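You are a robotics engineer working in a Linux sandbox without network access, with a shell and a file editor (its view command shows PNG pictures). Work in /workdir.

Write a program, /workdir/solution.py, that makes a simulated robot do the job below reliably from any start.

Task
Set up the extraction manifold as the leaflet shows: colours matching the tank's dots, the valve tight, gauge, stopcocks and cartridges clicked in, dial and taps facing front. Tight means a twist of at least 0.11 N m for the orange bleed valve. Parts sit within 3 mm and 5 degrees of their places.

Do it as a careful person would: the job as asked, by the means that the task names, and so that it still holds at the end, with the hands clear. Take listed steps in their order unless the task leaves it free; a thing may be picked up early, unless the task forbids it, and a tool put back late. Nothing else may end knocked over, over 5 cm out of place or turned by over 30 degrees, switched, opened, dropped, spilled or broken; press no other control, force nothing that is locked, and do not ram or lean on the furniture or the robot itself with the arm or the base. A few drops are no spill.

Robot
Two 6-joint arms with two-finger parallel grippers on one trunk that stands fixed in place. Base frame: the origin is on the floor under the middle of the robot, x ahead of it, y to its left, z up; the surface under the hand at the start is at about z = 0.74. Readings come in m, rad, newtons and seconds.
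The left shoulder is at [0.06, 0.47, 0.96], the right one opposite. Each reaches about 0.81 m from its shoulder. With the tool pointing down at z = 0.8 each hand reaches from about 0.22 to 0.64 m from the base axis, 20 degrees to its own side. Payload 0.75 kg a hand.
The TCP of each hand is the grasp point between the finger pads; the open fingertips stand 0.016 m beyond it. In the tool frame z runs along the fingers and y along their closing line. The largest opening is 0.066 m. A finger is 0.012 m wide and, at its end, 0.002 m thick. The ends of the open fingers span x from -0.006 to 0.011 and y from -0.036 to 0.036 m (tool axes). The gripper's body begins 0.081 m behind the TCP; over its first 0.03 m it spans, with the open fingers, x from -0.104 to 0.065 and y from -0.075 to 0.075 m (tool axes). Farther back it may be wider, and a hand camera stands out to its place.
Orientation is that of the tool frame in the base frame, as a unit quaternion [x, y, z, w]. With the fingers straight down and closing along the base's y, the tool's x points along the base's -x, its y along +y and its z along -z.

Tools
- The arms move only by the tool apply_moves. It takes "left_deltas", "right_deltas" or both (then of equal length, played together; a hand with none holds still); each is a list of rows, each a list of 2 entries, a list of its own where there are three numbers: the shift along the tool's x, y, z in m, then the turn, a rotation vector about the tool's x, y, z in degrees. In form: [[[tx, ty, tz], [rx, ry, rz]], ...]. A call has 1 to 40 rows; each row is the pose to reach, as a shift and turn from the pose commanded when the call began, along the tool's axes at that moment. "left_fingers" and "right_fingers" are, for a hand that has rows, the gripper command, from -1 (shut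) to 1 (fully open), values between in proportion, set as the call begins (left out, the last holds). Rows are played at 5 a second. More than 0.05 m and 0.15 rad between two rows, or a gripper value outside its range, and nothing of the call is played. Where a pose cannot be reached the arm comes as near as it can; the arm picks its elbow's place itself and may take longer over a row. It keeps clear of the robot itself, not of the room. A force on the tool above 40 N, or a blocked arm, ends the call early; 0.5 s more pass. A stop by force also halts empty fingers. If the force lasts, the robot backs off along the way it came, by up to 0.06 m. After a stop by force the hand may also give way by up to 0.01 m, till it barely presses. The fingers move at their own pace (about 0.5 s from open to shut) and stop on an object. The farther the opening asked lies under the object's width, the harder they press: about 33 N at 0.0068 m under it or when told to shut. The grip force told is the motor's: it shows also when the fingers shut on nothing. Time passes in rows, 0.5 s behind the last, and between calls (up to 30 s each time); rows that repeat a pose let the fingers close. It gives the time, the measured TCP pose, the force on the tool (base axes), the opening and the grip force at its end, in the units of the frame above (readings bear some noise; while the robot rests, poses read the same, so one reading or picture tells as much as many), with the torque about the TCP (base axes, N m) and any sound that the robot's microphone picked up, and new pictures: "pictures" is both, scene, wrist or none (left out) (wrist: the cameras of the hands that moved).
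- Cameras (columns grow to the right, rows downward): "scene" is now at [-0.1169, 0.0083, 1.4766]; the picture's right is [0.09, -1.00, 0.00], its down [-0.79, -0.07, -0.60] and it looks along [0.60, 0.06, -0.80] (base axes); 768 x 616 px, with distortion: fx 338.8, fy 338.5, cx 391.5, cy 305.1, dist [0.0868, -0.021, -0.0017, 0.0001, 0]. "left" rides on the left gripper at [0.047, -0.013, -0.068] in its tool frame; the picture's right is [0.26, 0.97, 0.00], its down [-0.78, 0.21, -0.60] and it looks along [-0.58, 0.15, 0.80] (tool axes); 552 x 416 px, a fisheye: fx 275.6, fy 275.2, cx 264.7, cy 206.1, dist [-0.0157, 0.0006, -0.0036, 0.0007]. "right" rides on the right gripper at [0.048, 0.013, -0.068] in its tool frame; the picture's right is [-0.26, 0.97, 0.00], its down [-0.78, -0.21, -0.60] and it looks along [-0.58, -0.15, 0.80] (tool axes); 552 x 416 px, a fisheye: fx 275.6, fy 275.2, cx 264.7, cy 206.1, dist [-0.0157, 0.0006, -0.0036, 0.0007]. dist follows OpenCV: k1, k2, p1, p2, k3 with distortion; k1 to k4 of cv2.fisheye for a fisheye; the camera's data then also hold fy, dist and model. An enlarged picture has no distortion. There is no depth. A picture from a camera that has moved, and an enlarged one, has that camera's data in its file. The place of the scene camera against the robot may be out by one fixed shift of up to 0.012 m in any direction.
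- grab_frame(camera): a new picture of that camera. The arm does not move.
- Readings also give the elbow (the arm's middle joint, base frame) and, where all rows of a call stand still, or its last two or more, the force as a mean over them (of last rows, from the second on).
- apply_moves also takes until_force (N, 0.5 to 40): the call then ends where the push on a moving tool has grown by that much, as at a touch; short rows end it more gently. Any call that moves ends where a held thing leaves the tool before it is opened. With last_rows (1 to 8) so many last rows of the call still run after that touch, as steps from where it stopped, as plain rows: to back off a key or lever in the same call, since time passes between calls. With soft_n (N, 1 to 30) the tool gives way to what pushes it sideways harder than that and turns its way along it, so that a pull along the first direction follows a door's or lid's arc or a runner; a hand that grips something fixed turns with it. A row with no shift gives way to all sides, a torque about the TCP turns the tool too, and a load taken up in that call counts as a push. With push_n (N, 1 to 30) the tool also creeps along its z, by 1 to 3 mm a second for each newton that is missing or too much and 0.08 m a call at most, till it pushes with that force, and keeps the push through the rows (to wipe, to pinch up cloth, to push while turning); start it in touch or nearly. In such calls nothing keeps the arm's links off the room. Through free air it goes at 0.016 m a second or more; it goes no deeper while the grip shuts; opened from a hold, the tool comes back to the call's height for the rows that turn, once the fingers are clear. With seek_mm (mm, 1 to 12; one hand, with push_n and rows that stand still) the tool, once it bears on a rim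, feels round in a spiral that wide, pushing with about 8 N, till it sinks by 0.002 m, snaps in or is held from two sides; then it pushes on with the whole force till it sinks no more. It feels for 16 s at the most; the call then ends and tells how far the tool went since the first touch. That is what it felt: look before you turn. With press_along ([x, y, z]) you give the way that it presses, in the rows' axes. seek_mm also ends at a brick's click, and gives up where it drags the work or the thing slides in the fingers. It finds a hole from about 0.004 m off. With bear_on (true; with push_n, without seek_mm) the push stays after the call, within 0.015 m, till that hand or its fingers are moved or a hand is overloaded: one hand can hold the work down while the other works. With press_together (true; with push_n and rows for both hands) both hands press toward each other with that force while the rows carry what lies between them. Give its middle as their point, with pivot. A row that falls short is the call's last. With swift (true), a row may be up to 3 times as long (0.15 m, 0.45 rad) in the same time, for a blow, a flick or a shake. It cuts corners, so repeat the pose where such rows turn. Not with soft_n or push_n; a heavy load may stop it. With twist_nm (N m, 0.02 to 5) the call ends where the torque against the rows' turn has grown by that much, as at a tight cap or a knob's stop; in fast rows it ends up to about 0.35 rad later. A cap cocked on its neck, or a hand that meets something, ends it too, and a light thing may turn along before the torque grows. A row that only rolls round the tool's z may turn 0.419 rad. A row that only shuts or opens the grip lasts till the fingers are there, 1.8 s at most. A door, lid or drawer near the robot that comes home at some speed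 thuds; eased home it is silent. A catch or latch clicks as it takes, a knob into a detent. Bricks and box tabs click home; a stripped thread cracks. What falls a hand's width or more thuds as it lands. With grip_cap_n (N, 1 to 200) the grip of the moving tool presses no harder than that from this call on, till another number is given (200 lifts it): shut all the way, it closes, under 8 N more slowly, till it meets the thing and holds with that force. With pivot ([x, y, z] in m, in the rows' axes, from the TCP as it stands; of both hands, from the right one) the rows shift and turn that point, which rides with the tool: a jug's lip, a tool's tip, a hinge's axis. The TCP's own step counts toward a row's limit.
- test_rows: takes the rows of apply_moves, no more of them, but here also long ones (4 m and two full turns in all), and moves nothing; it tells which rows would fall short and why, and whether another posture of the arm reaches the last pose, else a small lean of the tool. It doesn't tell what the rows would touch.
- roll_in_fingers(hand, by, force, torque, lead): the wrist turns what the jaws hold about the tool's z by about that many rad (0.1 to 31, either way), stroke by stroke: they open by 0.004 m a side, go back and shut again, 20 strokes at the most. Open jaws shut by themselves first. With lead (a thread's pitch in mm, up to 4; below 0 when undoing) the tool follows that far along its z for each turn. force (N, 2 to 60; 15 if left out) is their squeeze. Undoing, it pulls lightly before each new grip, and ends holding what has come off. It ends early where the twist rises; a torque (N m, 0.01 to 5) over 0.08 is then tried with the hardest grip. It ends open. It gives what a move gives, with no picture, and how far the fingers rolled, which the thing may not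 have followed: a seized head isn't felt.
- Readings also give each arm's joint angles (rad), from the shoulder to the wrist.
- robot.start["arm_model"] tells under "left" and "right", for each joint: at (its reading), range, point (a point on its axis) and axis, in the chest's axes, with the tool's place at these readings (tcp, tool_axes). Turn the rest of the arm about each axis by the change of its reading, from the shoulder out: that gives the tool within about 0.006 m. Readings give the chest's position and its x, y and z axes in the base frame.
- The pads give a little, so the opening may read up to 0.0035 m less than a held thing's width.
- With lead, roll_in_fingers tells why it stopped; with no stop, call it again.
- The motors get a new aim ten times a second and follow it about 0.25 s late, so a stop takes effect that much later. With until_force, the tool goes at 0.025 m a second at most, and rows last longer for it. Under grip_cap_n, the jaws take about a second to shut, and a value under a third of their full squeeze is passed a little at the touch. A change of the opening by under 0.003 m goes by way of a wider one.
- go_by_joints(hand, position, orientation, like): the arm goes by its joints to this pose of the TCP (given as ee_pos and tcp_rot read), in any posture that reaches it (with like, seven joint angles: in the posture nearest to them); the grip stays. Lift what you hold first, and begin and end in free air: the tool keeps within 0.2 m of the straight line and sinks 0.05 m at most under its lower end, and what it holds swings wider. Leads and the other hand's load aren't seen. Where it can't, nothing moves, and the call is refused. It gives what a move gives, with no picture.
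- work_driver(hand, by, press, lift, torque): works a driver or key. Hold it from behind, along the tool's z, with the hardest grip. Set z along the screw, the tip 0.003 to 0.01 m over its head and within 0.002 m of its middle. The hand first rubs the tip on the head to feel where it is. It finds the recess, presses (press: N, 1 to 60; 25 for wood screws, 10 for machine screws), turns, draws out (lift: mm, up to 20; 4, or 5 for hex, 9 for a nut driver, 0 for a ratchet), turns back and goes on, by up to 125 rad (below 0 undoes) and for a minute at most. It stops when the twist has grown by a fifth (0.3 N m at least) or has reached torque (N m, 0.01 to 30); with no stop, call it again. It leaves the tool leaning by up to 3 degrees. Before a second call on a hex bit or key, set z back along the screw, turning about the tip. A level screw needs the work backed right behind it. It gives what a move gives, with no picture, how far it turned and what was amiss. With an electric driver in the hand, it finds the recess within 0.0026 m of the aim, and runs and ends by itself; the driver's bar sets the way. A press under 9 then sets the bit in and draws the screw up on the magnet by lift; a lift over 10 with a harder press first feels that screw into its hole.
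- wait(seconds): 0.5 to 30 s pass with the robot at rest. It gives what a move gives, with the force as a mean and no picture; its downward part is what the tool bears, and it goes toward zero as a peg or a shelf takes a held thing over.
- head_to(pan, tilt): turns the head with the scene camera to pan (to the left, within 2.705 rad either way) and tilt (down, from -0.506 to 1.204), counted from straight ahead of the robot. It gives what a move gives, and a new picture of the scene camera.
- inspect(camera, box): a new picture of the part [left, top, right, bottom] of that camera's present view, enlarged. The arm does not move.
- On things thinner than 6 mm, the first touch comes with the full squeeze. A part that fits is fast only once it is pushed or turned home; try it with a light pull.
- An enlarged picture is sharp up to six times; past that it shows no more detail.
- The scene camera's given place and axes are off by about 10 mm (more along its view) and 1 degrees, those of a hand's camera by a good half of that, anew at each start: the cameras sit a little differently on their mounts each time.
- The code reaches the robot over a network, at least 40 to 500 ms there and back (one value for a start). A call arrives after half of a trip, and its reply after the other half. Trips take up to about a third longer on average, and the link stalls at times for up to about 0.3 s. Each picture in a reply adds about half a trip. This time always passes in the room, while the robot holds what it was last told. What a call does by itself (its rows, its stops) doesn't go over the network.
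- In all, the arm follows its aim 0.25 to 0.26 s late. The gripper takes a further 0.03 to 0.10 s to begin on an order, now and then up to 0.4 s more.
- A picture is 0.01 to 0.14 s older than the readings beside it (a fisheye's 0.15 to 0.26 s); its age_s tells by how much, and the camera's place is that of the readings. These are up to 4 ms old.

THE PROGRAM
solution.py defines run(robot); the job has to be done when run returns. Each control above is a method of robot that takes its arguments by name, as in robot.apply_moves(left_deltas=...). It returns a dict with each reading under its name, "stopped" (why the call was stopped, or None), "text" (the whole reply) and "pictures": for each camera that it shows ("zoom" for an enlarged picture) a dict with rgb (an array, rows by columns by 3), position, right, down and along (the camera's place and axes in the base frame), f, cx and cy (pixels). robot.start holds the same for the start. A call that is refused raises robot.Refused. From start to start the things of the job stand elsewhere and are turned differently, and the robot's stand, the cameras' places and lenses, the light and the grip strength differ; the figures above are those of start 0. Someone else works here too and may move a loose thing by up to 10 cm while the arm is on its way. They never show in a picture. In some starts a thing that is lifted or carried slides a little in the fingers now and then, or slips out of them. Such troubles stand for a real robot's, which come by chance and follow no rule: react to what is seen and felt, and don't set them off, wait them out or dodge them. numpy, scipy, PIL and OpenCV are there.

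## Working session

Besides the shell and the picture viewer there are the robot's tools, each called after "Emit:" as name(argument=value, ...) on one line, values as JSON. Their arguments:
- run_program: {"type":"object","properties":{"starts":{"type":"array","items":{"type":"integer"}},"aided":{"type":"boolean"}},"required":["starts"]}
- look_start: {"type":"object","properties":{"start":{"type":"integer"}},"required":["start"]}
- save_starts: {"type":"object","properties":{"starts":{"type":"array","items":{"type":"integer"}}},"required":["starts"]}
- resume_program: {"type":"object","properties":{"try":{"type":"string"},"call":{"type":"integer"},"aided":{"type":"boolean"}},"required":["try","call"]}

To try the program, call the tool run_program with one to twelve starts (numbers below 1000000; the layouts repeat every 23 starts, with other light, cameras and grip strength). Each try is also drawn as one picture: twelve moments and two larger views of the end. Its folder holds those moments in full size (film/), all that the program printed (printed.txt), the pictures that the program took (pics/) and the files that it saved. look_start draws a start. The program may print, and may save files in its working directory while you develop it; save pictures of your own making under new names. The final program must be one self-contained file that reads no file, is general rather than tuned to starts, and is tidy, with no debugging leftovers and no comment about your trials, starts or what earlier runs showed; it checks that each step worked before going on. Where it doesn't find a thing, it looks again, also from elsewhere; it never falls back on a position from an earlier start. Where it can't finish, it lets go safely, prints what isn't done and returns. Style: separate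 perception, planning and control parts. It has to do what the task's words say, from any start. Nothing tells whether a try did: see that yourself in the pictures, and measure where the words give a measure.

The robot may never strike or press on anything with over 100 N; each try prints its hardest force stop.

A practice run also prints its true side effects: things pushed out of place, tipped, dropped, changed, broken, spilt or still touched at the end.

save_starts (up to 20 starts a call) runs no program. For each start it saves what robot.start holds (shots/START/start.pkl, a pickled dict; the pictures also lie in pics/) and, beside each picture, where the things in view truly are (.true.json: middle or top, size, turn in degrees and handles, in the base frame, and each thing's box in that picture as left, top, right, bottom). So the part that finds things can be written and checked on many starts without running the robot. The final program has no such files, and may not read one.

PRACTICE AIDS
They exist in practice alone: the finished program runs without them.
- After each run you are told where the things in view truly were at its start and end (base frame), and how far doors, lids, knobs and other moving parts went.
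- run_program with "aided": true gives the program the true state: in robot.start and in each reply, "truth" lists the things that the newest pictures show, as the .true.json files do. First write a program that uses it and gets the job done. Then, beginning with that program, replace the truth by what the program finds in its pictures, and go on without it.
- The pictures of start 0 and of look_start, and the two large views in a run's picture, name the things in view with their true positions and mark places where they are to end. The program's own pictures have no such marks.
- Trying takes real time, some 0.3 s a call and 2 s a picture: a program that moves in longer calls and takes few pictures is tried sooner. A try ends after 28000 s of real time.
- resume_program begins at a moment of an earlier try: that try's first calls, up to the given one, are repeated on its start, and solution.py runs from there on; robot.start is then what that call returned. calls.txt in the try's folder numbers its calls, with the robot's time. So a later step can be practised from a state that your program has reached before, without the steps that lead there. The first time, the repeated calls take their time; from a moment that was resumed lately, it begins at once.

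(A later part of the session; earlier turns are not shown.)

```bash
cd /workdir; ls; ls dev dev/src; wc -l dev/src/*.py; cat solution.py
```

```text
dev
mosaics
pics
runs
shots
solution.py
start0
dev:
__pycache__
e5.py
ed.py
fake.py
lg
lib.py
lm
mont.py
old
ortho.py
shapecal.py
showlog.py
src
src_042
src_before_batch
t_find.py
t_paint.py
t_plan.py
t_sup.py
t_yaw.py
tp
truth.py
x3.py
x4.py

dev/src:
__pycache__
a_geom.py
b_solid.py
c_things.py
d_fit.py
d_search.py
e1_arm.py
e2_eyes.py
f_world.py
f_zfind.py
g_plan.py
h_hand.py
i_job.py
   181 dev/src/a_geom.py
   148 dev/src/b_solid.py
   227 dev/src/c_things.py
   421 dev/src/d_fit.py
    98 dev/src/d_search.py
    72 dev/src/e1_arm.py
    35 dev/src/e2_eyes.py
   225 dev/src/f_world.py
   174 dev/src/f_zfind.py
   343 dev/src/g_plan.py
   183 dev/src/h_hand.py
   494 dev/src/i_job.py
  2601 total
import sys; sys.path.insert(0,'/workdir/dev')
from x4 import *
ASK={'gauge':40,'red stopcock':-25,'yellow stopcock':70,'green stopcock':10,'blue stopcock':-50}
@wrap_(Planner,'leg')
def _(old,s,part):
    if D.part is not part or part.name not in ASK: return old(s,part)
    y=part.kind.yaws; part.kind.yaws=np.array([ASK[part.name]*DEG])
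    try: return old(s,part)
    finally: part.kind.yaws=y
@wrap_(Fitter,'look_in_hand')
def _(old,s,part,cameras,slips,carrier=None,mouth=None):
    if carrier and part.kind.name=='cartridge' and not getattr(part,'light',0):
        part.light=1; s.hands[cameras[0]].grip(0,grip_cap_n=5); say('  light',cameras[0])
    old(s,part,cameras,slips,carrier,mouth)
def run(robot):
    Job.ORDER=('valve','gauge','lid','stopcock','cartridge'); D.most=6; D.limit=2100
    D.views=True; go(robot)
```

```bash
cd /workdir; cat dev/src/f_world.py dev/src/f_zfind.py
```

```text
class Thing(Frame):
    """A thing in the room. It is sought by its main paint, in each of its attitudes."""

    def __init__(self, name, shape, paint=None, attitudes=()):
        super().__init__(shape=shape)
        self.name, self.paint, self.attitudes, self.found = name, paint, attitudes, paint is None
        self.bulky = shape.reach > 0.1

    def points(self):
        return apply(self.world, self.shape.hull)

    def middle(self):
        return apply(self.world, self.shape.middle)

    def moved(self, place, shift, turn):
        """The covariance of the thing's pose if it moved by about so many mm and degrees in the axes of a place."""
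        A = carry(place, self.world)
        return A @ spread(shift, turn) @ A.T

    def slid(self, shift, turn):
        """The same, if it slid on what it stands on."""
        return self.moved(pose(self.middle()), (shift, shift, 0.1 + 0.02 * shift), (0.05, 0.05, turn))


class Part(Thing):
    """A thing that has a seat. It is fast once it has clicked or is tight, and sure once its attitude is beyond doubt."""

    def __init__(self, kind, colour=None):
        name = f'{COLOURS[colour]} {kind.name}' if colour else kind.name
        attitudes = [rot_z(yaw) @ rest for rest in kind.rests
                     for yaw in (Kind.HEADINGS[:1] if kind.round and abs(rest[2, 2]) > 0.9 else Kind.HEADINGS) * DEG]
        super().__init__(name, kind.shape(colour), colour or kind.paint, attitudes)
        self.kind, self.colour = kind, colour
        self.seated = self.fast = self.sure = False
        self.shunned, self.failures = [], 0

    def slipped(self, amount):
        """The covariance of the held part's pose if it slipped between the fingertips by about so many mm."""
        pinch = self.parent.world @ pose(FINGERTIP - EZ * Kind.DEPTH)
        rolled = self.moved(self.world, 0, (0, 0, 0 if self.kind.round or self.bulky else 4 * amount))
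        return self.moved(pinch, amount * np.array([1, 0.4, 1]), amount * np.array([1.5, 3, 1.5])) + rolled


class World:
    """All that is believed of the room, and the looks that improve it."""

    def __init__(self, link):
        start = link.robot.start
        self.belief = Belief()
        self.arms = {side: Arm(side, start, self.belief) for side in SIDES}
        link.listener = self.read
        self.camera = Frame()
        self.eyes = Eyes(link, {'scene': self.camera, **{side: arm.camera for side, arm in self.arms.items()}})
        self.table = Thing('table', slab_shape((-550, 550), (-900, 900), (-40, 0), TABLE))
        self.table.state = pose((0.55, 0, TABLE_TOP))
        self.stand = Thing('stand', slab_shape((-300, 185), (-700, 700), (700, 840), ROBOT))
        self.back = Thing('leaflet and tub', slab_shape((205, 400), (-480, 330), (0, 300), GLASS), GLASS)
        facing = [rot_z(yaw * DEG) for yaw in range(-40, 41, 10)]
        self.tank = Thing('tank', tank_shape(), WHITE, facing)
        self.tray = Thing('tray', tray_shape(), GREY, facing)
        self.mat = Thing('mat', mat_shape(), GREY, facing)
        self.back.parent = self.tank
        self.parts, self.in_work = {}, None
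        for kind in make_kinds().values():
            for colour in COLOURS if kind.name in ('tube', 'stopcock', 'cartridge') else [None]:
                self.parts[kind.name, colour] = Part(kind, colour)

    def things(self, besides=None):
        fixed = [self.table, self.stand, self.back, self.tank, self.tray, self.mat]
        return [thing for thing in fixed + list(self.parts.values()) if thing.found and thing is not besides]

    def scenery(self):
        return self.things() + [piece for arm in self.arms.values() for piece in arm.body]

    def of_kind(self, name):
        return [part for part in self.parts.values() if part.kind.name == name]

    def load(self, side):
        return next((part for part in self.parts.values() if part.parent is self.arms[side].tool), None)

    def holder(self, part):
        return next((side for side, arm in self.arms.items() if part.parent is arm.tool), None)

    def riders(self, thing):
        return [part for part in self.parts.values() if part is not thing and part.rides_on(thing)]

    def stuck(self, part):
        """Whether a part must stay in its seat: it is fast there, or a cartridge is fast on it."""
        return part.fast or (part.kind.clicks and bool(self.riders(part)))

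    def in_holder(self, place):
        return self.tray.found and np.linalg.norm(apply(self.tray.world, self.tray.shape.base) - place[:3, 3], axis=1).min() < 4 * MM

    def inland(self, points):
        """How far points are from the edge of the table; below zero beyond it."""
        return (self.table.shape.high - np.abs(apply(inv(self.table.world), points)))[..., :2].min(-1)

    def put(self, thing, place, cov):
        """Forget what was known of the thing's pose, and believe this."""
        thing.state, thing.parent, thing.found = place.copy(), None, True
        self.belief.doubt(thing, cov, keep=0)

    def lose(self, part):
        self.put(part, part.world, spread(100, 60))
        part.found = part.seated = part.sure = False

    def read(self, reply):
        for side, arm in self.arms.items():
            if f'{side}_ee_pos' in reply:
                arm.read(reply)
        for sound in reply['text'].partition('heard: ')[2].partition('\n')[0].split(', '):
            self.hear(sound)

    def hear(self, sound):
        """A snap is the part in work clicking in. A pop is a part coming loose: the stopcock under it, itself, or the nearest."""
        part = self.in_work
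        if sound == 'snap' and part:
            part.fast = True
        fast = [other for other in self.parts.values() if other.fast and other.kind.clicks]
        if sound == 'pop' and part and fast:
            under = self.carrier(part)[0]
            loose = under if under in fast else min(fast, key=lambda other: norm(other.world[:3, 3] - part.world[:3, 3]))
            self.belief.doubt(loose, spread(0.5, (1, 1, 6)))
            loose.fast = loose.seated = False

    def carrier(self, part):
        """What a part sits on in the end, and its pose there."""
        y, rack = SEATS.get(part.colour, 0), self.parts['rack', None]
        carrier, y, z = {
            'valve': (self.tank, PORT_Y, PORT_TOP - 11),
            'gauge': (self.tank, -PORT_Y, PORT_TOP - 11),
            'rack': (self.tank, 0, TANK_FLOOR),
            'tube': (rack, y * np.sign(rack.world[1, 1]), RACK_FLOOR),
            'lid': (self.tank, 0, RIM - LID_SKIRT),
            'stopcock': (self.parts['lid', None], y, LID_PORT - 5.8),
            'cartridge': (self.parts.get(('stopcock', part.colour)), 0, STOPCOCK_TOP - 7)}[part.kind.name]
        return carrier, pose((0, y * MM, z * MM))

    def seat(self, part):
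        carrier, local = self.carrier(part)
        return carrier.world @ local

    def misfit(self, part):
        """How far a part is off its seat: sideways, upward, in tilt and in turn."""
        D = inv(self.seat(part)) @ part.world
        turn = 0.0 if part.kind.round else min(wrap(math.atan2(D[1, 0], D[0, 0]) - part.kind.yaws), key=abs)
        return norm(apply(D, EZ * part.kind.depth / 2)[:2]), D[2, 3], angle_between(D[:3, 2], EZ), turn

    def as_seated(self, part, turn=0.0):
        """The part's pose in its seat if it faces as it does now, or is turned by so much."""
        D = inv(self.seat(part)) @ part.world
        return self.seat(part) @ pose(rotation=rot_z(math.atan2(D[1, 0], D[0, 0]) + turn))

    def accept(self, part):
        """The part is seated: it is where its seat lets it be, and rides on its carrier from now on."""
        carrier, wanted = self.carrier(part)[0], self.as_seated(part)
        play = {'rack': (3, 0.1), 'tube': (1, 1.5), 'lid': (0.8, 0.1)}.get(part.kind.name, (0.3, 0.7))
        self.belief.doubt(part, np.diag(step_between(part.world, wanted) / 2) ** 2)
        self.belief.observe(part, carrier, part.world, wanted, spread((play[0], play[0], 0.4), (play[1], play[1], 30)))
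        self.belief.attach(part, carrier)
        part.seated = True

    def study(self, targets, cameras, aim=None, cases=({},), besides=(), least=0.4):
        """Look at the targets, and at some things besides, and correct what is believed. False where they are not seen.

        Each case tells, as a covariance for each, how things may have moved unseen. The first cases are the likelier.
        """
        belief, sightings = self.belief, []
        aim = np.vstack([thing.points() for thing in targets]) if aim is None else aim
        for name in cameras:
            unsure = belief.between(targets[0], self.eyes.cameras[name], pose(aim.mean(0)))
            first, last = (math.sqrt((unsure + case.get(targets[0], 0)).diagonal()[:3].max()) for case in (cases[0], cases[-1]))
            view = self.eyes.zoom(name, aim, max(8 * MM + 2 * first, last))
            if view:
                sightings.append((view, [*targets, *besides, *(self.arms[name].fingers if name in self.arms else [])]))
        known, best = belief.cov, (least, None, None)
        for k, case in enumerate(cases):
            belief.cov = known.copy()
            for thing, cov in case.items():
                belief.doubt(thing, cov)
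            fit = Fit(belief, sightings, self.scenery()).hunt().run()
            first, *rest = (fit.support(thing) for thing in targets)
            worth = min([first[0]] + [1.5 * share for share, count in rest if count >= 12])
            worth -= 0.05 * k + 0.1 * max(fit.surprise() - 6, 0)
            fit.undo()
            if worth > best[0]:
                best = worth, fit, belief.cov
            if best[0] > 0.7:
                break
        belief.cov = best[2] if best[1] else known
        if best[1] is None:
            return False
        best[1].keep()
        if isinstance(targets[0], Part) and len(targets[0].kind.mistakes):
            self.turn_to_match(targets[0], best[1])
        return True

    def turn_to_match(self, part, fit):
        """An outline says little about the way a dial or a tap faces. Turn the part if its paints and edges show another."""
        turns, gains = np.r_[np.array([-15, 0, 15]) * DEG, part.kind.mistakes], 0
        for view, _ in fit.sightings:
            size = part.shape.reach * view.f / norm(part.middle() - view.camera.world[:3, 3])
            chart = Chart(view, [thing for thing in self.scenery() if thing is not part], max(size / 25, 1.5))
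            rates = [chart.rate(part, part.world @ pose(rotation=rot_z(turn)))[0] for turn in turns]
            gains = gains + np.array(rates) / chart.span(part.shape.reach, part.middle()) ** 2
        if gains.max() < gains[:3].max() + 0.12:
            return
        state, known = part.state, self.belief.cov.copy()
        self.belief.doubt(part, spread(3, (4, 4, 10)), keep=0)
        part.nudge(np.r_[0, 0, 0, EZ * turns[gains.argmax()]])
        turned = Fit(self.belief, fit.sightings, self.scenery()).hunt().run()
        if turned.support(part)[0] > fit.support(part)[0] - 0.02:
            turned.keep()
        else:
            turned.undo()
            part.state, self.belief.cov = state, known

    def study_fingers(self, side):
        """Learn how the hand's camera sits from where it sees the fingers."""
        arm = self.arms[side]
        aim = np.vstack([apply(finger.world, finger.shape.corners[0]) for finger in arm.fingers])
        fit = Fit(self.belief, [(self.eyes.zoom(side, aim, 12 * MM), arm.fingers)], arm.fingers).hunt(3000).run((20, 14, 9, 5, 4))
        fit.keep() if min(fit.support(finger)[0] for finger in arm.fingers) > 0.6 else fit.undo()


class Finder:
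    """Looks for things whose places are not known."""

    FIELD = np.array([(x, y, TABLE_TOP + z) for x in (0.22, 0.78) for y in (-0.75, 0.75) for z in (0, 0.1)])

    def __init__(self, world):
        self.world = world

    def allowed(self, points):
        """Where a thing may be: over the table, and short of the leaflet and the tub."""
        inside = (self.world.inland(points) > 10 * MM) & (points[..., 0] < 0.85)
        if self.world.tank.found:
            own = apply(inv(self.world.tank.world), points)[..., :2]
            inside &= ~((own > self.world.back.shape.low[:2]) & (own[..., 1:] < self.world.back.shape.high[1])).all(-1)
        return inside

    def floor(self, thing, points):
        """The height of what the thing would rest on at each point."""
        world, heights = self.world, np.full(len(points), TABLE_TOP)
        if thing in (world.tank, world.tray, world.mat):
            return heights + (BOARD + thing.shape.low[2]) * (thing is not world.tank)
        for other in world.things(thing):
            if other in (world.tray, world.mat) or (other.bulky and other.attitudes and not thing.bulky):
                heights = np.maximum(heights, other.world[2, 3] + other.shape.deck(apply(inv(other.world), points)))
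        return heights

    def settle(self, thing, place, eye):
        """The place, moved along the line of sight until the thing rests."""
        middle, lowest = apply(place, thing.shape.middle), apply(place, thing.shape.hull)[:, 2].min()
        levels = TABLE_TOP + np.arange(0.14, -0.001, -0.002)
        shifts = np.outer((levels - lowest) / (middle - eye)[2], middle - eye)
        feet = apply(place, thing.shape.hull[:8]) if thing.bulky else middle[None]
        floors = self.floor(thing, (shifts[:, None] + feet).reshape(-1, 3)).reshape(len(levels), -1).mean(1)
        level = floors[np.argmax(np.abs(floors - levels) < 1.01 * MM)] if not thing.bulky else floors[-3]
        return shifted(place, (middle - eye) * (level - lowest) / (middle - eye)[2])

    def odds(self, thing, place):
        """A part likelier stands than lies, and likeliest in a holder."""
        if place[2, 2] < 0.9:
            return 1.0 if place[2, 2] > -0.9 else 0.8
        return 1.4 if self.world.in_holder(place) else 1.1

    def guesses(self, chart, thing, pixel, slide, every):
        """The thing's likeliest places round a pixel, the best first, each after how much it explains."""
        heart, eye, found = thing.shape.heart(thing.paint), chart.view.camera.world[:3, 3], []
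        for R in thing.attitudes[::every]:
            height = TABLE_TOP + BOARD + R[2] @ heart - (thing.shape.hull @ R[2]).min()
            place = pose(chart.view.at_height(pixel, height) - R @ heart, R)
            found.append(chart.rate(thing, place, slide * thing.shape.reach))
        found.sort(key=lambda guess: -guess[0] * self.odds(thing, guess[2]))
        step = 1.9 / chart.span(1, found[0][2][:3, 3])
        found = [chart.rate(thing, self.settle(thing, place, eye), step) for _, _, place in found[:12 // every]]
        return sorted(found, key=lambda guess: -guess[0] * self.odds(thing, guess[2]))

    def suppose(self, thing, place, camera):
        """Believe that the thing rests about here, as the camera saw it."""
        world = self.world
        world.put(thing, place, spread(1000, 60))
        middle = thing.middle()
        ray = pose(middle, frame_along(middle - camera.world[:3, 3]))
        across = 5 if thing.bulky else 1.5
        world.belief.observe(thing, camera, ray, ray, spread((across, across, 1000), 60))
        if not isinstance(thing, Part):
            doubt = spread((1000, 1000, 0.3), (0.1, 0.1, 4))
        elif thing.bulky:
            doubt = spread((1000, 1000, 4), (4, 4, 5))
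        elif abs(place[2, 2]) > 0.9:
            doubt = spread((1000, 1000, 1), (1.5, 1.5, 10))
        else:
            doubt = spread((1000, 1000, 2), (12, 5, 8))
        level = pose(middle, frame_along(EZ, place[:3, 2]))
        world.belief.observe(thing, None, level, level, doubt)

    def pin(self, thing, view, pixel):
        """Fit the likeliest places in a near view, and believe the best if it is good enough. One like the last is favoured."""
        world, last = self.world, thing.world if thing.found else None
        others = [other for other in world.scenery() if other is not thing]
        grain = thing.shape.reach / (40 if thing.bulky else 25) * view.f / norm(view.at_height(pixel, TABLE_TOP) - view.camera.world[:3, 3])
        chart, tried, best = Chart(view, others, max(grain, 2)), [], (0, None)
        for gain, share, place in self.guesses(chart, thing, pixel, 0.2 if thing.bulky else 0.6, 1):
            if len(tried) == 4 or 2.5 * gain < best[0] or share < 0.03:
                break
            if all(norm(step_between(place, other) / [0.02, 0.02, 0.02, 0.45, 0.45, 0.45]) > 1 for other in tried):
                tried.append(place)
                self.suppose(thing, place, view.camera)
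                fit = Fit(world.belief, [(view, [thing])], others + [thing]).hunt(500).run()
                seen, odds, support = inv(view.camera.world) @ thing.world, self.odds(thing, thing.world), fit.support(thing)[0]
                fit.undo()
                gain, share, _ = chart.rate(thing, view.camera.world @ seen)
                alike = last is not None and norm(step_between(last, place)[3:]) < 40 * DEG
                worth = gain * (0.5 + support) * odds * (1.2 if alike else 1)
                if share > 0.1 and support > 0.45 and share + support > 0.8 and worth > best[0]:
                    best = worth, place
        thing.found = best[1] is not None
        if thing.found:
            self.suppose(thing, best[1], view.camera)
            Fit(world.belief, [(view, [thing])], others + [thing]).hunt(500).run().keep()
        return thing.found

    def find(self, thing, camera, wide):
        """Look for a thing in a wide view, then closely where it seems to be."""
        world = self.world
        thing.found = False
        chart = Chart(wide, world.scenery(), 3 if thing.bulky else 1.5)
        every = max(1, len(thing.attitudes) // 24)
        found = [self.guesses(chart, thing, pixel, 0.8, every)[0] for pixel in chart.spots(thing, self.allowed)]
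        tried = []
        for _, share, place in sorted(found, key=lambda guess: -guess[0] * guess[1] ** 2):
            heart = apply(place, thing.shape.heart(thing.paint))
            new = all(norm(heart - other) > 0.5 * thing.shape.reach for other in tried)
            if new and len(tried) < 4 and share > 0.05 and self.allowed(heart):
                tried.append(heart)
                view = world.eyes.zoom(camera, apply(place, thing.shape.hull), 30 * MM)
                if view and self.pin(thing, view, view.project(heart)):
                    return True
        return False

    def chart_table(self):
        world = self.world
        world.table.state, (x, y) = Chart(world.eyes.zoom('scene', self.FIELD), [], 3).table()
        world.table.shape = slab_shape((-x, x), (-y, y), (-40, 0), TABLE)

    def find_lost(self, camera, area):
        """Look over an area for all that is not found, the larger before the smaller."""
        world = self.world
        things = [world.tank, *world.of_kind('lid'), *world.of_kind('rack'), world.tray, world.mat]
        things += [part for name in ('valve', 'cartridge', 'stopcock', 'tube', 'gauge') for part in world.of_kind(name)]
        lost = [thing for thing in things if not thing.found]
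        wide = lost and world.eyes.zoom(camera, area)
        for thing in lost if wide else []:
            self.find(thing, camera, wide)

    def survey(self):
        """Find things from the scene camera: the tank first, then what is round it."""
        world = self.world
        if not world.tank.found:
            world.back.found = self.find(world.tank, 'scene', world.eyes.zoom('scene', self.FIELD))
        if world.tank.found:
            self.find_lost('scene', world.tank.world[:3, 3] + [[-0.22, -0.56, 0], [-0.22, 0.56, 0], [0.25, 0, 0.08]])
        self.find_lost('scene', self.FIELD)

    def review(self):
        """Check from the scene camera that the loose things are where they are believed to be; if not, seek them."""
        world = self.world
        for thing in (world.tank, world.tray, world.mat):
            cases = [{thing: thing.slid(shift, shift / 3)} for shift in (0.5, 8, 45)]
            thing.found = thing.found and world.study([thing], ['scene'], cases=cases, besides=world.riders(thing), least=0.35)
        self.check_lid()
        for part in world.parts.values():
            if part.found and part.parent is None and not part.fast:
                if not world.study([part], ['scene'], cases=[{part: part.slid(0.3, 1)}], least=0.35):
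                    world.lose(part)
        self.survey()

    def check_lid(self):
        """See whether the lid, once seated, is still in the tank."""
        world, lid = self.world, self.world.parts['lid', None]
        cases = [{world.tank: world.tank.slid(3, 1), lid: lid.moved(lid.world, (shift, shift, 2), 1)} for shift in (3, 15)]
        if lid.seated and world.study([lid, world.tank], ['scene'], cases=cases, besides=world.riders(lid)):
            if world.misfit(lid)[0] < 6 * MM:
                world.accept(lid)
            else:
                lid.seated = False

    def try_seat(self, part):
        """Whether a lost part is seen in its seat."""
        world = self.world
        world.put(part, world.seat(part), spread(1000, 60))
        world.belief.observe(part, world.carrier(part)[0], part.world, part.world, spread((1, 1, 3), (2, 2, 15)))
        if not world.study([part], ['scene'], least=0.55):
            world.lose(part)
        return part.found
```

```bash
cd /workdir; cat dev/src/d_search.py dev/src/e2_eyes.py; cat dev/fake.py dev/t_find.py dev/lib.py; ls mosaics; ls runs | tail -30
```

```text
class Chart:
    """A view cut into cells: how much better each paint would explain a cell than the known things do."""

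    def __init__(self, view, things, cell):
        self.view = view
        self.size = np.maximum(view.size // cell, 1).astype(int)
        self.cell = view.size / self.size
        self.grid = self.pixels(np.mgrid[:self.size[1], :self.size[0]][::-1].transpose(1, 2, 0))
        self.rays = view.rays(self.grid)
        depth, paint, _ = view.cast(things, self.grid.reshape(-1, 2))
        self.depth, paint = depth.reshape(self.size[::-1]), paint.reshape(self.size[::-1])
        rgb = cv2.resize(view.image, tuple(2 * self.size if cell > 2.5 else self.size), interpolation=cv2.INTER_AREA)
        scores, light = paint_scores(rgb), rgb.max(2) + 0.01
        glare = scores[..., WHITE] * ramp(light, 0.45, 0.55) * ramp((rgb[..., 2] - rgb[..., 0]) / light, 0.07, 0.15)
        scores[..., TABLE] = np.maximum(scores[..., TABLE], glare) * ramp(light, 0.24, 0.33)
        scores[..., WHITE] -= glare
        expected = (paint[..., None] == PAINTS).astype(np.uint8)
        board = paint == GREY
        if board.sum() > 50:
            shade = light / np.median(cv2.resize(light, tuple(self.size))[board])
            bright, dark = ramp(shade, 1.1, 1.28), ramp(shade, 0.88, 0.68)
            scores[..., WHITE] = np.maximum(scores[..., WHITE], bright * scores[..., GREY])
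            scores[..., BLACK] = np.maximum(0.3 * scores[..., BLACK], dark * np.maximum(scores[..., BLACK], scores[..., GREY]))
            scores[..., GREY] *= 1 - 0.9 * np.maximum(bright, dark)
            holders = view.camera.world[2, 3] + self.rays[..., 2] * self.depth > TABLE_TOP + BOARD + MM
            expected[board & holders, BLACK] = 1
        scores[..., VAGUE] = 1 - scores[..., RED:ORANGE + 1].max(2, keepdims=True)
        self.scores = cv2.resize(scores, tuple(self.size), interpolation=cv2.INTER_AREA)
        explained = np.einsum('yxp,yxp->yx', self.scores, cv2.dilate(expected, np.ones((3, 3), np.uint8)))
        rim = np.ones((2 * math.ceil(0.02 * view.f / self.cell[0]) + 1,) * 2, np.uint8)
        explained += self.scores[..., ROBOT] * cv2.dilate(expected[..., ROBOT], rim)
        self.gains = (self.scores.transpose(2, 0, 1) - np.minimum(explained, 1)) * np.isfinite(self.depth)
        self.gains[BRASS] = np.maximum(self.gains[BRASS], self.scores[..., BLACK] - 1)

    def pixels(self, cells):
        return (cells + 0.5) * self.cell - 0.5

    def span(self, length, point):
        """How many cells a length covers at a point."""
        return length * self.view.f / self.cell[0] / norm(point - self.view.camera.world[:3, 3])

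    def table(self):
        """The pose and the half sides of the table as far as it is seen."""
        blue = cv2.morphologyEx((self.scores[..., TABLE] > 0.6).astype(np.uint8), cv2.MORPH_OPEN, np.ones((3, 3), np.uint8))
        outline = max(cv2.findContours(blue, cv2.RETR_EXTERNAL, cv2.CHAIN_APPROX_SIMPLE)[0], key=cv2.contourArea)
        points = self.view.at_height(self.pixels(outline[:, 0]), TABLE_TOP)
        middle, sides, turn = cv2.minAreaRect((points[:, :2] / MM).astype(np.float32))
        return pose(np.r_[np.multiply(middle, MM), TABLE_TOP], rot_z(turn * DEG)), np.divide(sides, 2)

    def spots(self, thing, allowed):
        """Pixels round which much of the thing's main paint is unexplained, the best first."""
        gain = np.maximum(self.gains[thing.paint], 0) * (self.rays[..., 2] < -0.2)
        some = gain > 0.05
        floor = self.view.at_height(self.grid[some], TABLE_TOP + thing.shape.middle[2])
        inside = allowed(floor)
        if not inside.any():
            return []
        gain[some] *= inside
        reach = self.span(thing.shape.reach, np.median(floor[inside], axis=0))
        heat, found = cv2.GaussianBlur(gain, (0, 0), max(0.25 * reach, 0.7)), []
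        least = max(0.05, 0.15 * heat.max())
        while len(found) < 10 and heat.max() > least:
            cell = cv2.minMaxLoc(heat)[3]
            cv2.circle(heat, cell, math.ceil(0.8 * reach), 0, -1)
            found.append(self.pixels(np.array(cell)))
        return found

    def rate(self, thing, place, slide=0.0):
        """How much a thing at this place, or slid by so much, explains: in all, as a share of itself; and the place."""
        camera, shape, middle = self.view.camera.world, thing.shape, apply(place, thing.shape.middle)
        if (middle - camera[:3, 3]) @ camera[:3, 2] < 0.02:
            return 0.0, 0.0, place
        halo, steps = (math.ceil(self.span(length, middle)) for length in (2 * MM + 0.04 * shape.reach, slide))
        pixels = self.view.project(np.vstack([middle, apply(place, shape.hull)]))
        low = np.clip(np.floor(pixels.min(0) / self.cell) - halo - 1, 0, self.size).astype(int)
        high = np.clip(np.ceil(pixels.max(0) / self.cell) + halo + 1, 0, self.size).astype(int)
        if (high - low < 3).any():
            return 0.0, 0.0, place
        window = np.s_[low[1]:high[1], low[0]:high[0]]
        depth, paint = shape.cast(apply(inv(place), camera[:3, 3]), self.rays[window].reshape(-1, 3) @ place[:3, :3])
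        depth, paint = depth.reshape(high[1] - low[1], -1), paint.reshape(high[1] - low[1], -1)
        body = np.isfinite(depth).astype(np.uint8)
        ring = cv2.dilate(body, np.ones((2 * halo + 3,) * 2, np.uint8)) - cv2.dilate(body, np.ones((3, 3), np.uint8))
        paint[(body == 0) | (paint == HOLE) | ((depth > self.depth[window] + 2 * MM) & (steps <= 2))] = UNKNOWN
        first, last = np.maximum(low - steps, 0), np.minimum(high + steps, self.size)
        around = np.s_[first[1]:last[1], first[0]:last[0]]
        unhidden = self.depth[around] > norm(middle - camera[:3, 3]) - shape.reach
        total = -cv2.matchTemplate(np.maximum(self.gains[thing.paint][around], 0) * unhidden, ring.astype(np.float32), cv2.TM_CCORR)
        areas = np.bincount(paint.ravel(), minlength=len(PAINTS)) * (PAINTS != UNKNOWN)
        weights = np.where(np.isin(PAINTS, list(COLOURS)) & thing.bulky, 4.0, 1.0)
        for each in np.flatnonzero(areas):
            mask = (paint == each).astype(np.float32)
            total += weights[each] * cv2.matchTemplate(self.gains[each][around] * unhidden, mask, cv2.TM_CCORR)
        _, best, _, at = cv2.minMaxLoc(total)
        moved = self.view.at_height(pixels[0] + (first + at - low) * self.cell, middle[2]) - middle
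        return best, best / (areas @ weights + 10), shifted(place, moved if steps else 0)


class Eyes:
    """Takes enlarged pictures of places."""

    def __init__(self, link, cameras):
        self.link, self.cameras = link, cameras
        self.lenses = dict(link.robot.start['pictures'])
        self.balances = {name: np.ones(3) for name in cameras}

    def pixels(self, name, points):
        """Where points lie in a camera's whole picture."""
        lens, p = self.lenses[name], apply(inv(self.cameras[name].world), points)
        off = np.maximum(np.hypot(p[:, 0], p[:, 1]), 1e-9)
        angle, k = np.arctan2(off, p[:, 2]), lens['dist']
        if lens['model'] == 'fisheye':
            out = angle * (1 + k[0] * angle ** 2 + k[1] * angle ** 4)
        else:
            out = np.tan(np.minimum(angle, 1.05))
            out = out * (1 + k[0] * out ** 2 + k[1] * out ** 4)
        return [lens['cx'], lens['cy']] + lens['f'] * p[:, :2] * (out / off)[:, None]

    def zoom(self, name, points, margin=8 * MM):
        """A view that holds the points, or None where they are not in the camera's picture."""
        camera, lens = self.cameras[name], self.lenses[name]
        size = np.array(lens['rgb'].shape[1::-1])
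        pixels = self.pixels(name, points)
        pad = lens['f'] * margin / np.linalg.norm(points - camera.world[:3, 3], axis=1).min()
        low, high = np.maximum(pixels.min(0) - pad, 0), np.minimum(pixels.max(0) + pad, size)
        if (high - low < 4).any():
            return None
        half = np.maximum((high - low) / 2, size.min() / 12)
        middle = np.clip((low + high) / 2, half, size - half)
        box = [int(v) for v in np.r_[middle - half, middle + half]]
        return View(self.link.picture(name, box), camera, self.balances[name]).crop(points, margin)
"""Offline scene camera from mosaics."""
exec(open('/workdir/dev/lib.py').read())
KS=[0,24,2,3,4,5,29,7,31,32,33,34]
class FakeRobot:
    class Refused(Exception): pass
    def __init__(s,k):
        m=s.m=pickle.load(open('/workdir/mosaics/%d.pkl'%k,'rb')); s.start=m['start']; s.whole=m['whole']; s.truth=m['truth']; s.n=0
        w=s.whole; s.K=np.array([[w['f'],0,w['cx']-.5],[0,w['fy'],w['cy']-.5],[0,0,1]]); s.F=w['f']*6
        a,b=s.undist([[0,0],[768,616]]); lo=np.array([-1.05,-.62]); hi=np.array([1.05,.62]); s.c=-lo*s.F; size=((hi-lo)*s.F).astype(int)
        fn='/tmp/big%d.npy'%k
        if os.path.exists(fn): s.big=np.load(fn); return
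        Kn=np.array([[s.F,0,s.c[0]],[0,s.F,s.c[1]],[0,0,1]])
        mx,my=cv2.initUndistortRectifyMap(s.K,w['dist'],None,Kn,tuple(size),cv2.CV_32FC1); big=cv2.remap(w['rgb'],mx,my,cv2.INTER_CUBIC)
        for t in m['tiles']:
            im=cv2.imdecode(t['rgb'],1); q=s.F/t['f']; A=np.array([[q,0,s.c[0]-q*(t['cx']-.5)],[0,q,s.c[1]-q*(t['cy']-.5)]])
            mask=np.zeros(im.shape[:2],np.uint8); mask[6:-6,6:-6]=1
            wi=cv2.warpAffine(im,A,tuple(size),flags=cv2.INTER_CUBIC); wm=cv2.warpAffine(mask,A,tuple(size),flags=cv2.INTER_NEAREST)>0; big[wm]=wi[wm]
        s.big=big; np.save(fn,big)
    def undist(s,px): return cv2.undistortPoints(np.array(px,float).reshape(-1,1,2)-.5,s.K,s.whole['dist']).reshape(-1,2)
    def inspect(s,camera,box):
        s.n+=1; l,t,r,b=box; xm,ym=(l+r)/2,(t+b)/2
        p=s.undist([[l,ym],[r,ym],[xm,t],[xm,b]]); lo=np.array([p[0,0],p[2,1]]); hi=np.array([p[1,0],p[3,1]])
        f=min(768/(hi-lo)[0],616/(hi-lo)[1],s.F*1.02); size=((hi-lo)*f).round().astype(int); c=-lo*f
        q=f/s.F; src=s.big if q>.7 else cv2.GaussianBlur(s.big,(0,0),.35/q)
        im=cv2.warpAffine(src,np.array([[q,0,c[0]-.5-q*s.c[0]],[0,q,c[1]-.5-q*s.c[1]]]),tuple(size),flags=cv2.INTER_LINEAR)
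        return dict(text='',pictures=dict(zoom=dict({k:s.whole[k] for k in ('position','right','down','along')},rgb=im,f=f,cx=c[0],cy=c[1])))
def part_of(w,name):
    ws=name.split(); col={v:k for k,v in COLOURS.items()}.get(ws[0]); return w.parts.get((ws[-1],col))
def fake_world(k):
    r=FakeRobot(k); link=Link(r); w=World(link)
    for a in w.arms.values():
        a.joints.angles=a.chain.inverse(pose([0.27,0.42*SIDES[a.side],1.03],leaning(0,0.15))); T=a.chain.forward(a.angles)
        a.read({a.side+'_joint angles':np.insert(a.angles,2,0),a.side+'_ee_pos':T[:3,3],a.side+'_tcp_rot':Rotation.from_matrix(T[:3,:3]).as_quat(),a.side+'_gripper_width':.066})
    w.put(w.camera,camera_pose(r.whole),spread((7,7,12),0.7))
    return r,w
exec(open('/workdir/dev/fake.py').read())
V=int(os.environ.get('V',0))
if V: Finder.note=lambda s,t,place,g,sh,su: print('    try',t.name,place[:3,3].round(3),'tilt %.0f'%(angle_between(place[:3,2],EZ)/DEG),'yaw %.0f'%yaw_of(place),'gain %.0f share %.2f sup %.2f'%(g,sh,su))
def yaw_of(T):
    R=T[:3,:3]; return (math.atan2(R[1,0],R[0,0]) if abs(R[2,2])>.9 else math.atan2(R[1,2],R[0,2]))/DEG
only=os.environ.get('ONLY')
for k in [int(a) for a in sys.argv[1:]] or KS:
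    r,w=fake_world(k); F=Finder(w); t0=time.time(); rec={}
    _pin=Finder.pin
    def pin(thing,view,pixel):
        ok=_pin(F,thing,view,pixel)
        if ok:
            others=[o for o in w.scenery() if o is not thing]; grain=thing.shape.reach/(40 if thing.bulky else 25)*view.f/1.0
            f=Fit(w.belief,[(view,[thing])],w.scenery()).run((4,)); rec[thing]=(Chart(view,others,max(grain,2)).rate(thing,thing.world)[1],f.support(thing)[0]); f.undo()
        return ok
    F.pin=pin
    F.survey()
    ps={part_of(w,n):t for n,t in r.truth.items()}
    E={p:p.middle()-t['centre'] for p,t in ps.items() if p.found}; bias=np.median([e for p,e in E.items() if not p.bulky],0)
    print('==',k,'%.0fs'%(time.time()-t0),'pics',r.n,'bias',(bias/MM).round(0),'tank',w.tank.world[:3,3].round(3),*['%s %s'%(t.name,'%.2f/%.2f'%rec[t] if t.found else 'NO') for t in (w.tank,w.tray,w.mat)],'min share %.2f sup %.2f'%tuple(np.min([rec[p] for p in ps if p.found],0)))
    for p,t in ps.items():
        if not p.found: print('  MISSING',p.name); continue
        e=(E[p]-bias*(not p.bulky))/MM; tilt=angle_between(p.world[:3,2],EZ)/DEG; dy=wrap((yaw_of(p.world)-90-t['yaw'])*DEG)/DEG
        if p.kind.name=='rack': dy=(dy+90)%180-90
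        if norm(e)>(25 if p.bulky else 4) or abs(tilt-t['tilt'])>6 or (abs(dy)>10 and not p.kind.round and t['tilt']<20) or V or t['tilt']>20: print('  ',p.name,'err',e.round(0),'tilt %.0f/%d'%(tilt,t['tilt']),'dyaw %.0f'%dy,'%.2f/%.2f'%rec[p])
    ims=[]
    for tg in ([p for p in ps if not p.bulky and p.found]+[w.tray]*w.tray.found,[t for t in (w.parts['rack',None],w.parts['lid',None],w.mat,w.tank) if t.found]):
        v=w.eyes.zoom('scene',np.vstack([t.points() for t in tg])); cv2.imwrite('/tmp/f%d_%d.png'%(k,len(ims)),draw(v,tg,w.scenery(),spacing=6)); ims.append(0)
import glob,os,sys,pickle,time,json
_src=''.join(open(f).read() for f in sorted(glob.glob('/workdir/dev/src/*.py')))
_fn='/tmp/_lib_%d.py'%(__import__('zlib').crc32(_src.encode())); os.path.exists(_fn) or open(_fn,'w').write(_src)
exec(compile(_src,_fn,'exec'))
sys.path.insert(0,'/workdir/dev')
from mont import mont
np.set_printoptions(suppress=True,linewidth=170,precision=4)
def campose(p): return pose(p['position'],Rotation.from_matrix(np.array([p['right'],p['down'],p['along']]).T).as_matrix())
def rpose(r,s): return pose(r[s+'_ee_pos'],Rotation.from_quat(r[s+'_tcp_rot']).as_matrix())
def d6(v): return np.r_[v[:3]/MM,v[3:]/DEG].round(2)
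def draw(view,targets,things,fit=None,s=1,spacing=5):
    im=np.ascontiguousarray((view.image[:,:,::-1]*255).clip(0,255).astype(np.uint8))
    if s!=1: im=cv2.resize(im,None,fx=s,fy=s,interpolation=cv2.INTER_CUBIC)
    e=None
    if fit is not None:
        for x in fit.edges:
            if x.view is view: e=x
    if e is None: e=Edges(view,targets,things,spacing); ok=np.ones(len(e),bool)
    else: ok=e.matched
    px=e.pixels
    if len(e): 
        for k,t in enumerate(e.targets):
            m=e.owner==k; px[m]=view.project(apply(t.world,e.own[m]))
    for p,o in zip(px,ok):
        cv2.circle(im,tuple((((p+0.5)*s-0.5)*16).round().astype(int)),18,(255,0,255) if o else (255,255,0),-1,cv2.LINE_AA,4)
    return im
0.pkl
2.pkl
24.pkl
29.pkl
3.pkl
31.pkl
32.pkl
33.pkl
34.pkl
4.pkl
5.pkl
7.pkl
world0.pkl
world1.pkl
world10.pkl
world11.pkl
world2.pkl
world3.pkl
world4.pkl
world5.pkl
world6.pkl
world7.pkl
world8.pkl
world9.pkl
032_start6
033_start0
033_start11
033_start2
033_start4
033_start5
033_start8
034_start11
035_start0
036_start0
037_start0
038_start10
038_start3
039_start3
039_start6
040_start3
040_start6
041_start3
042_start4
042_start8
043_start46
043_start48
043_start51
043_start54
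043_start55
043_start57
044_start49
044_start53
044_start56
044_start80
```

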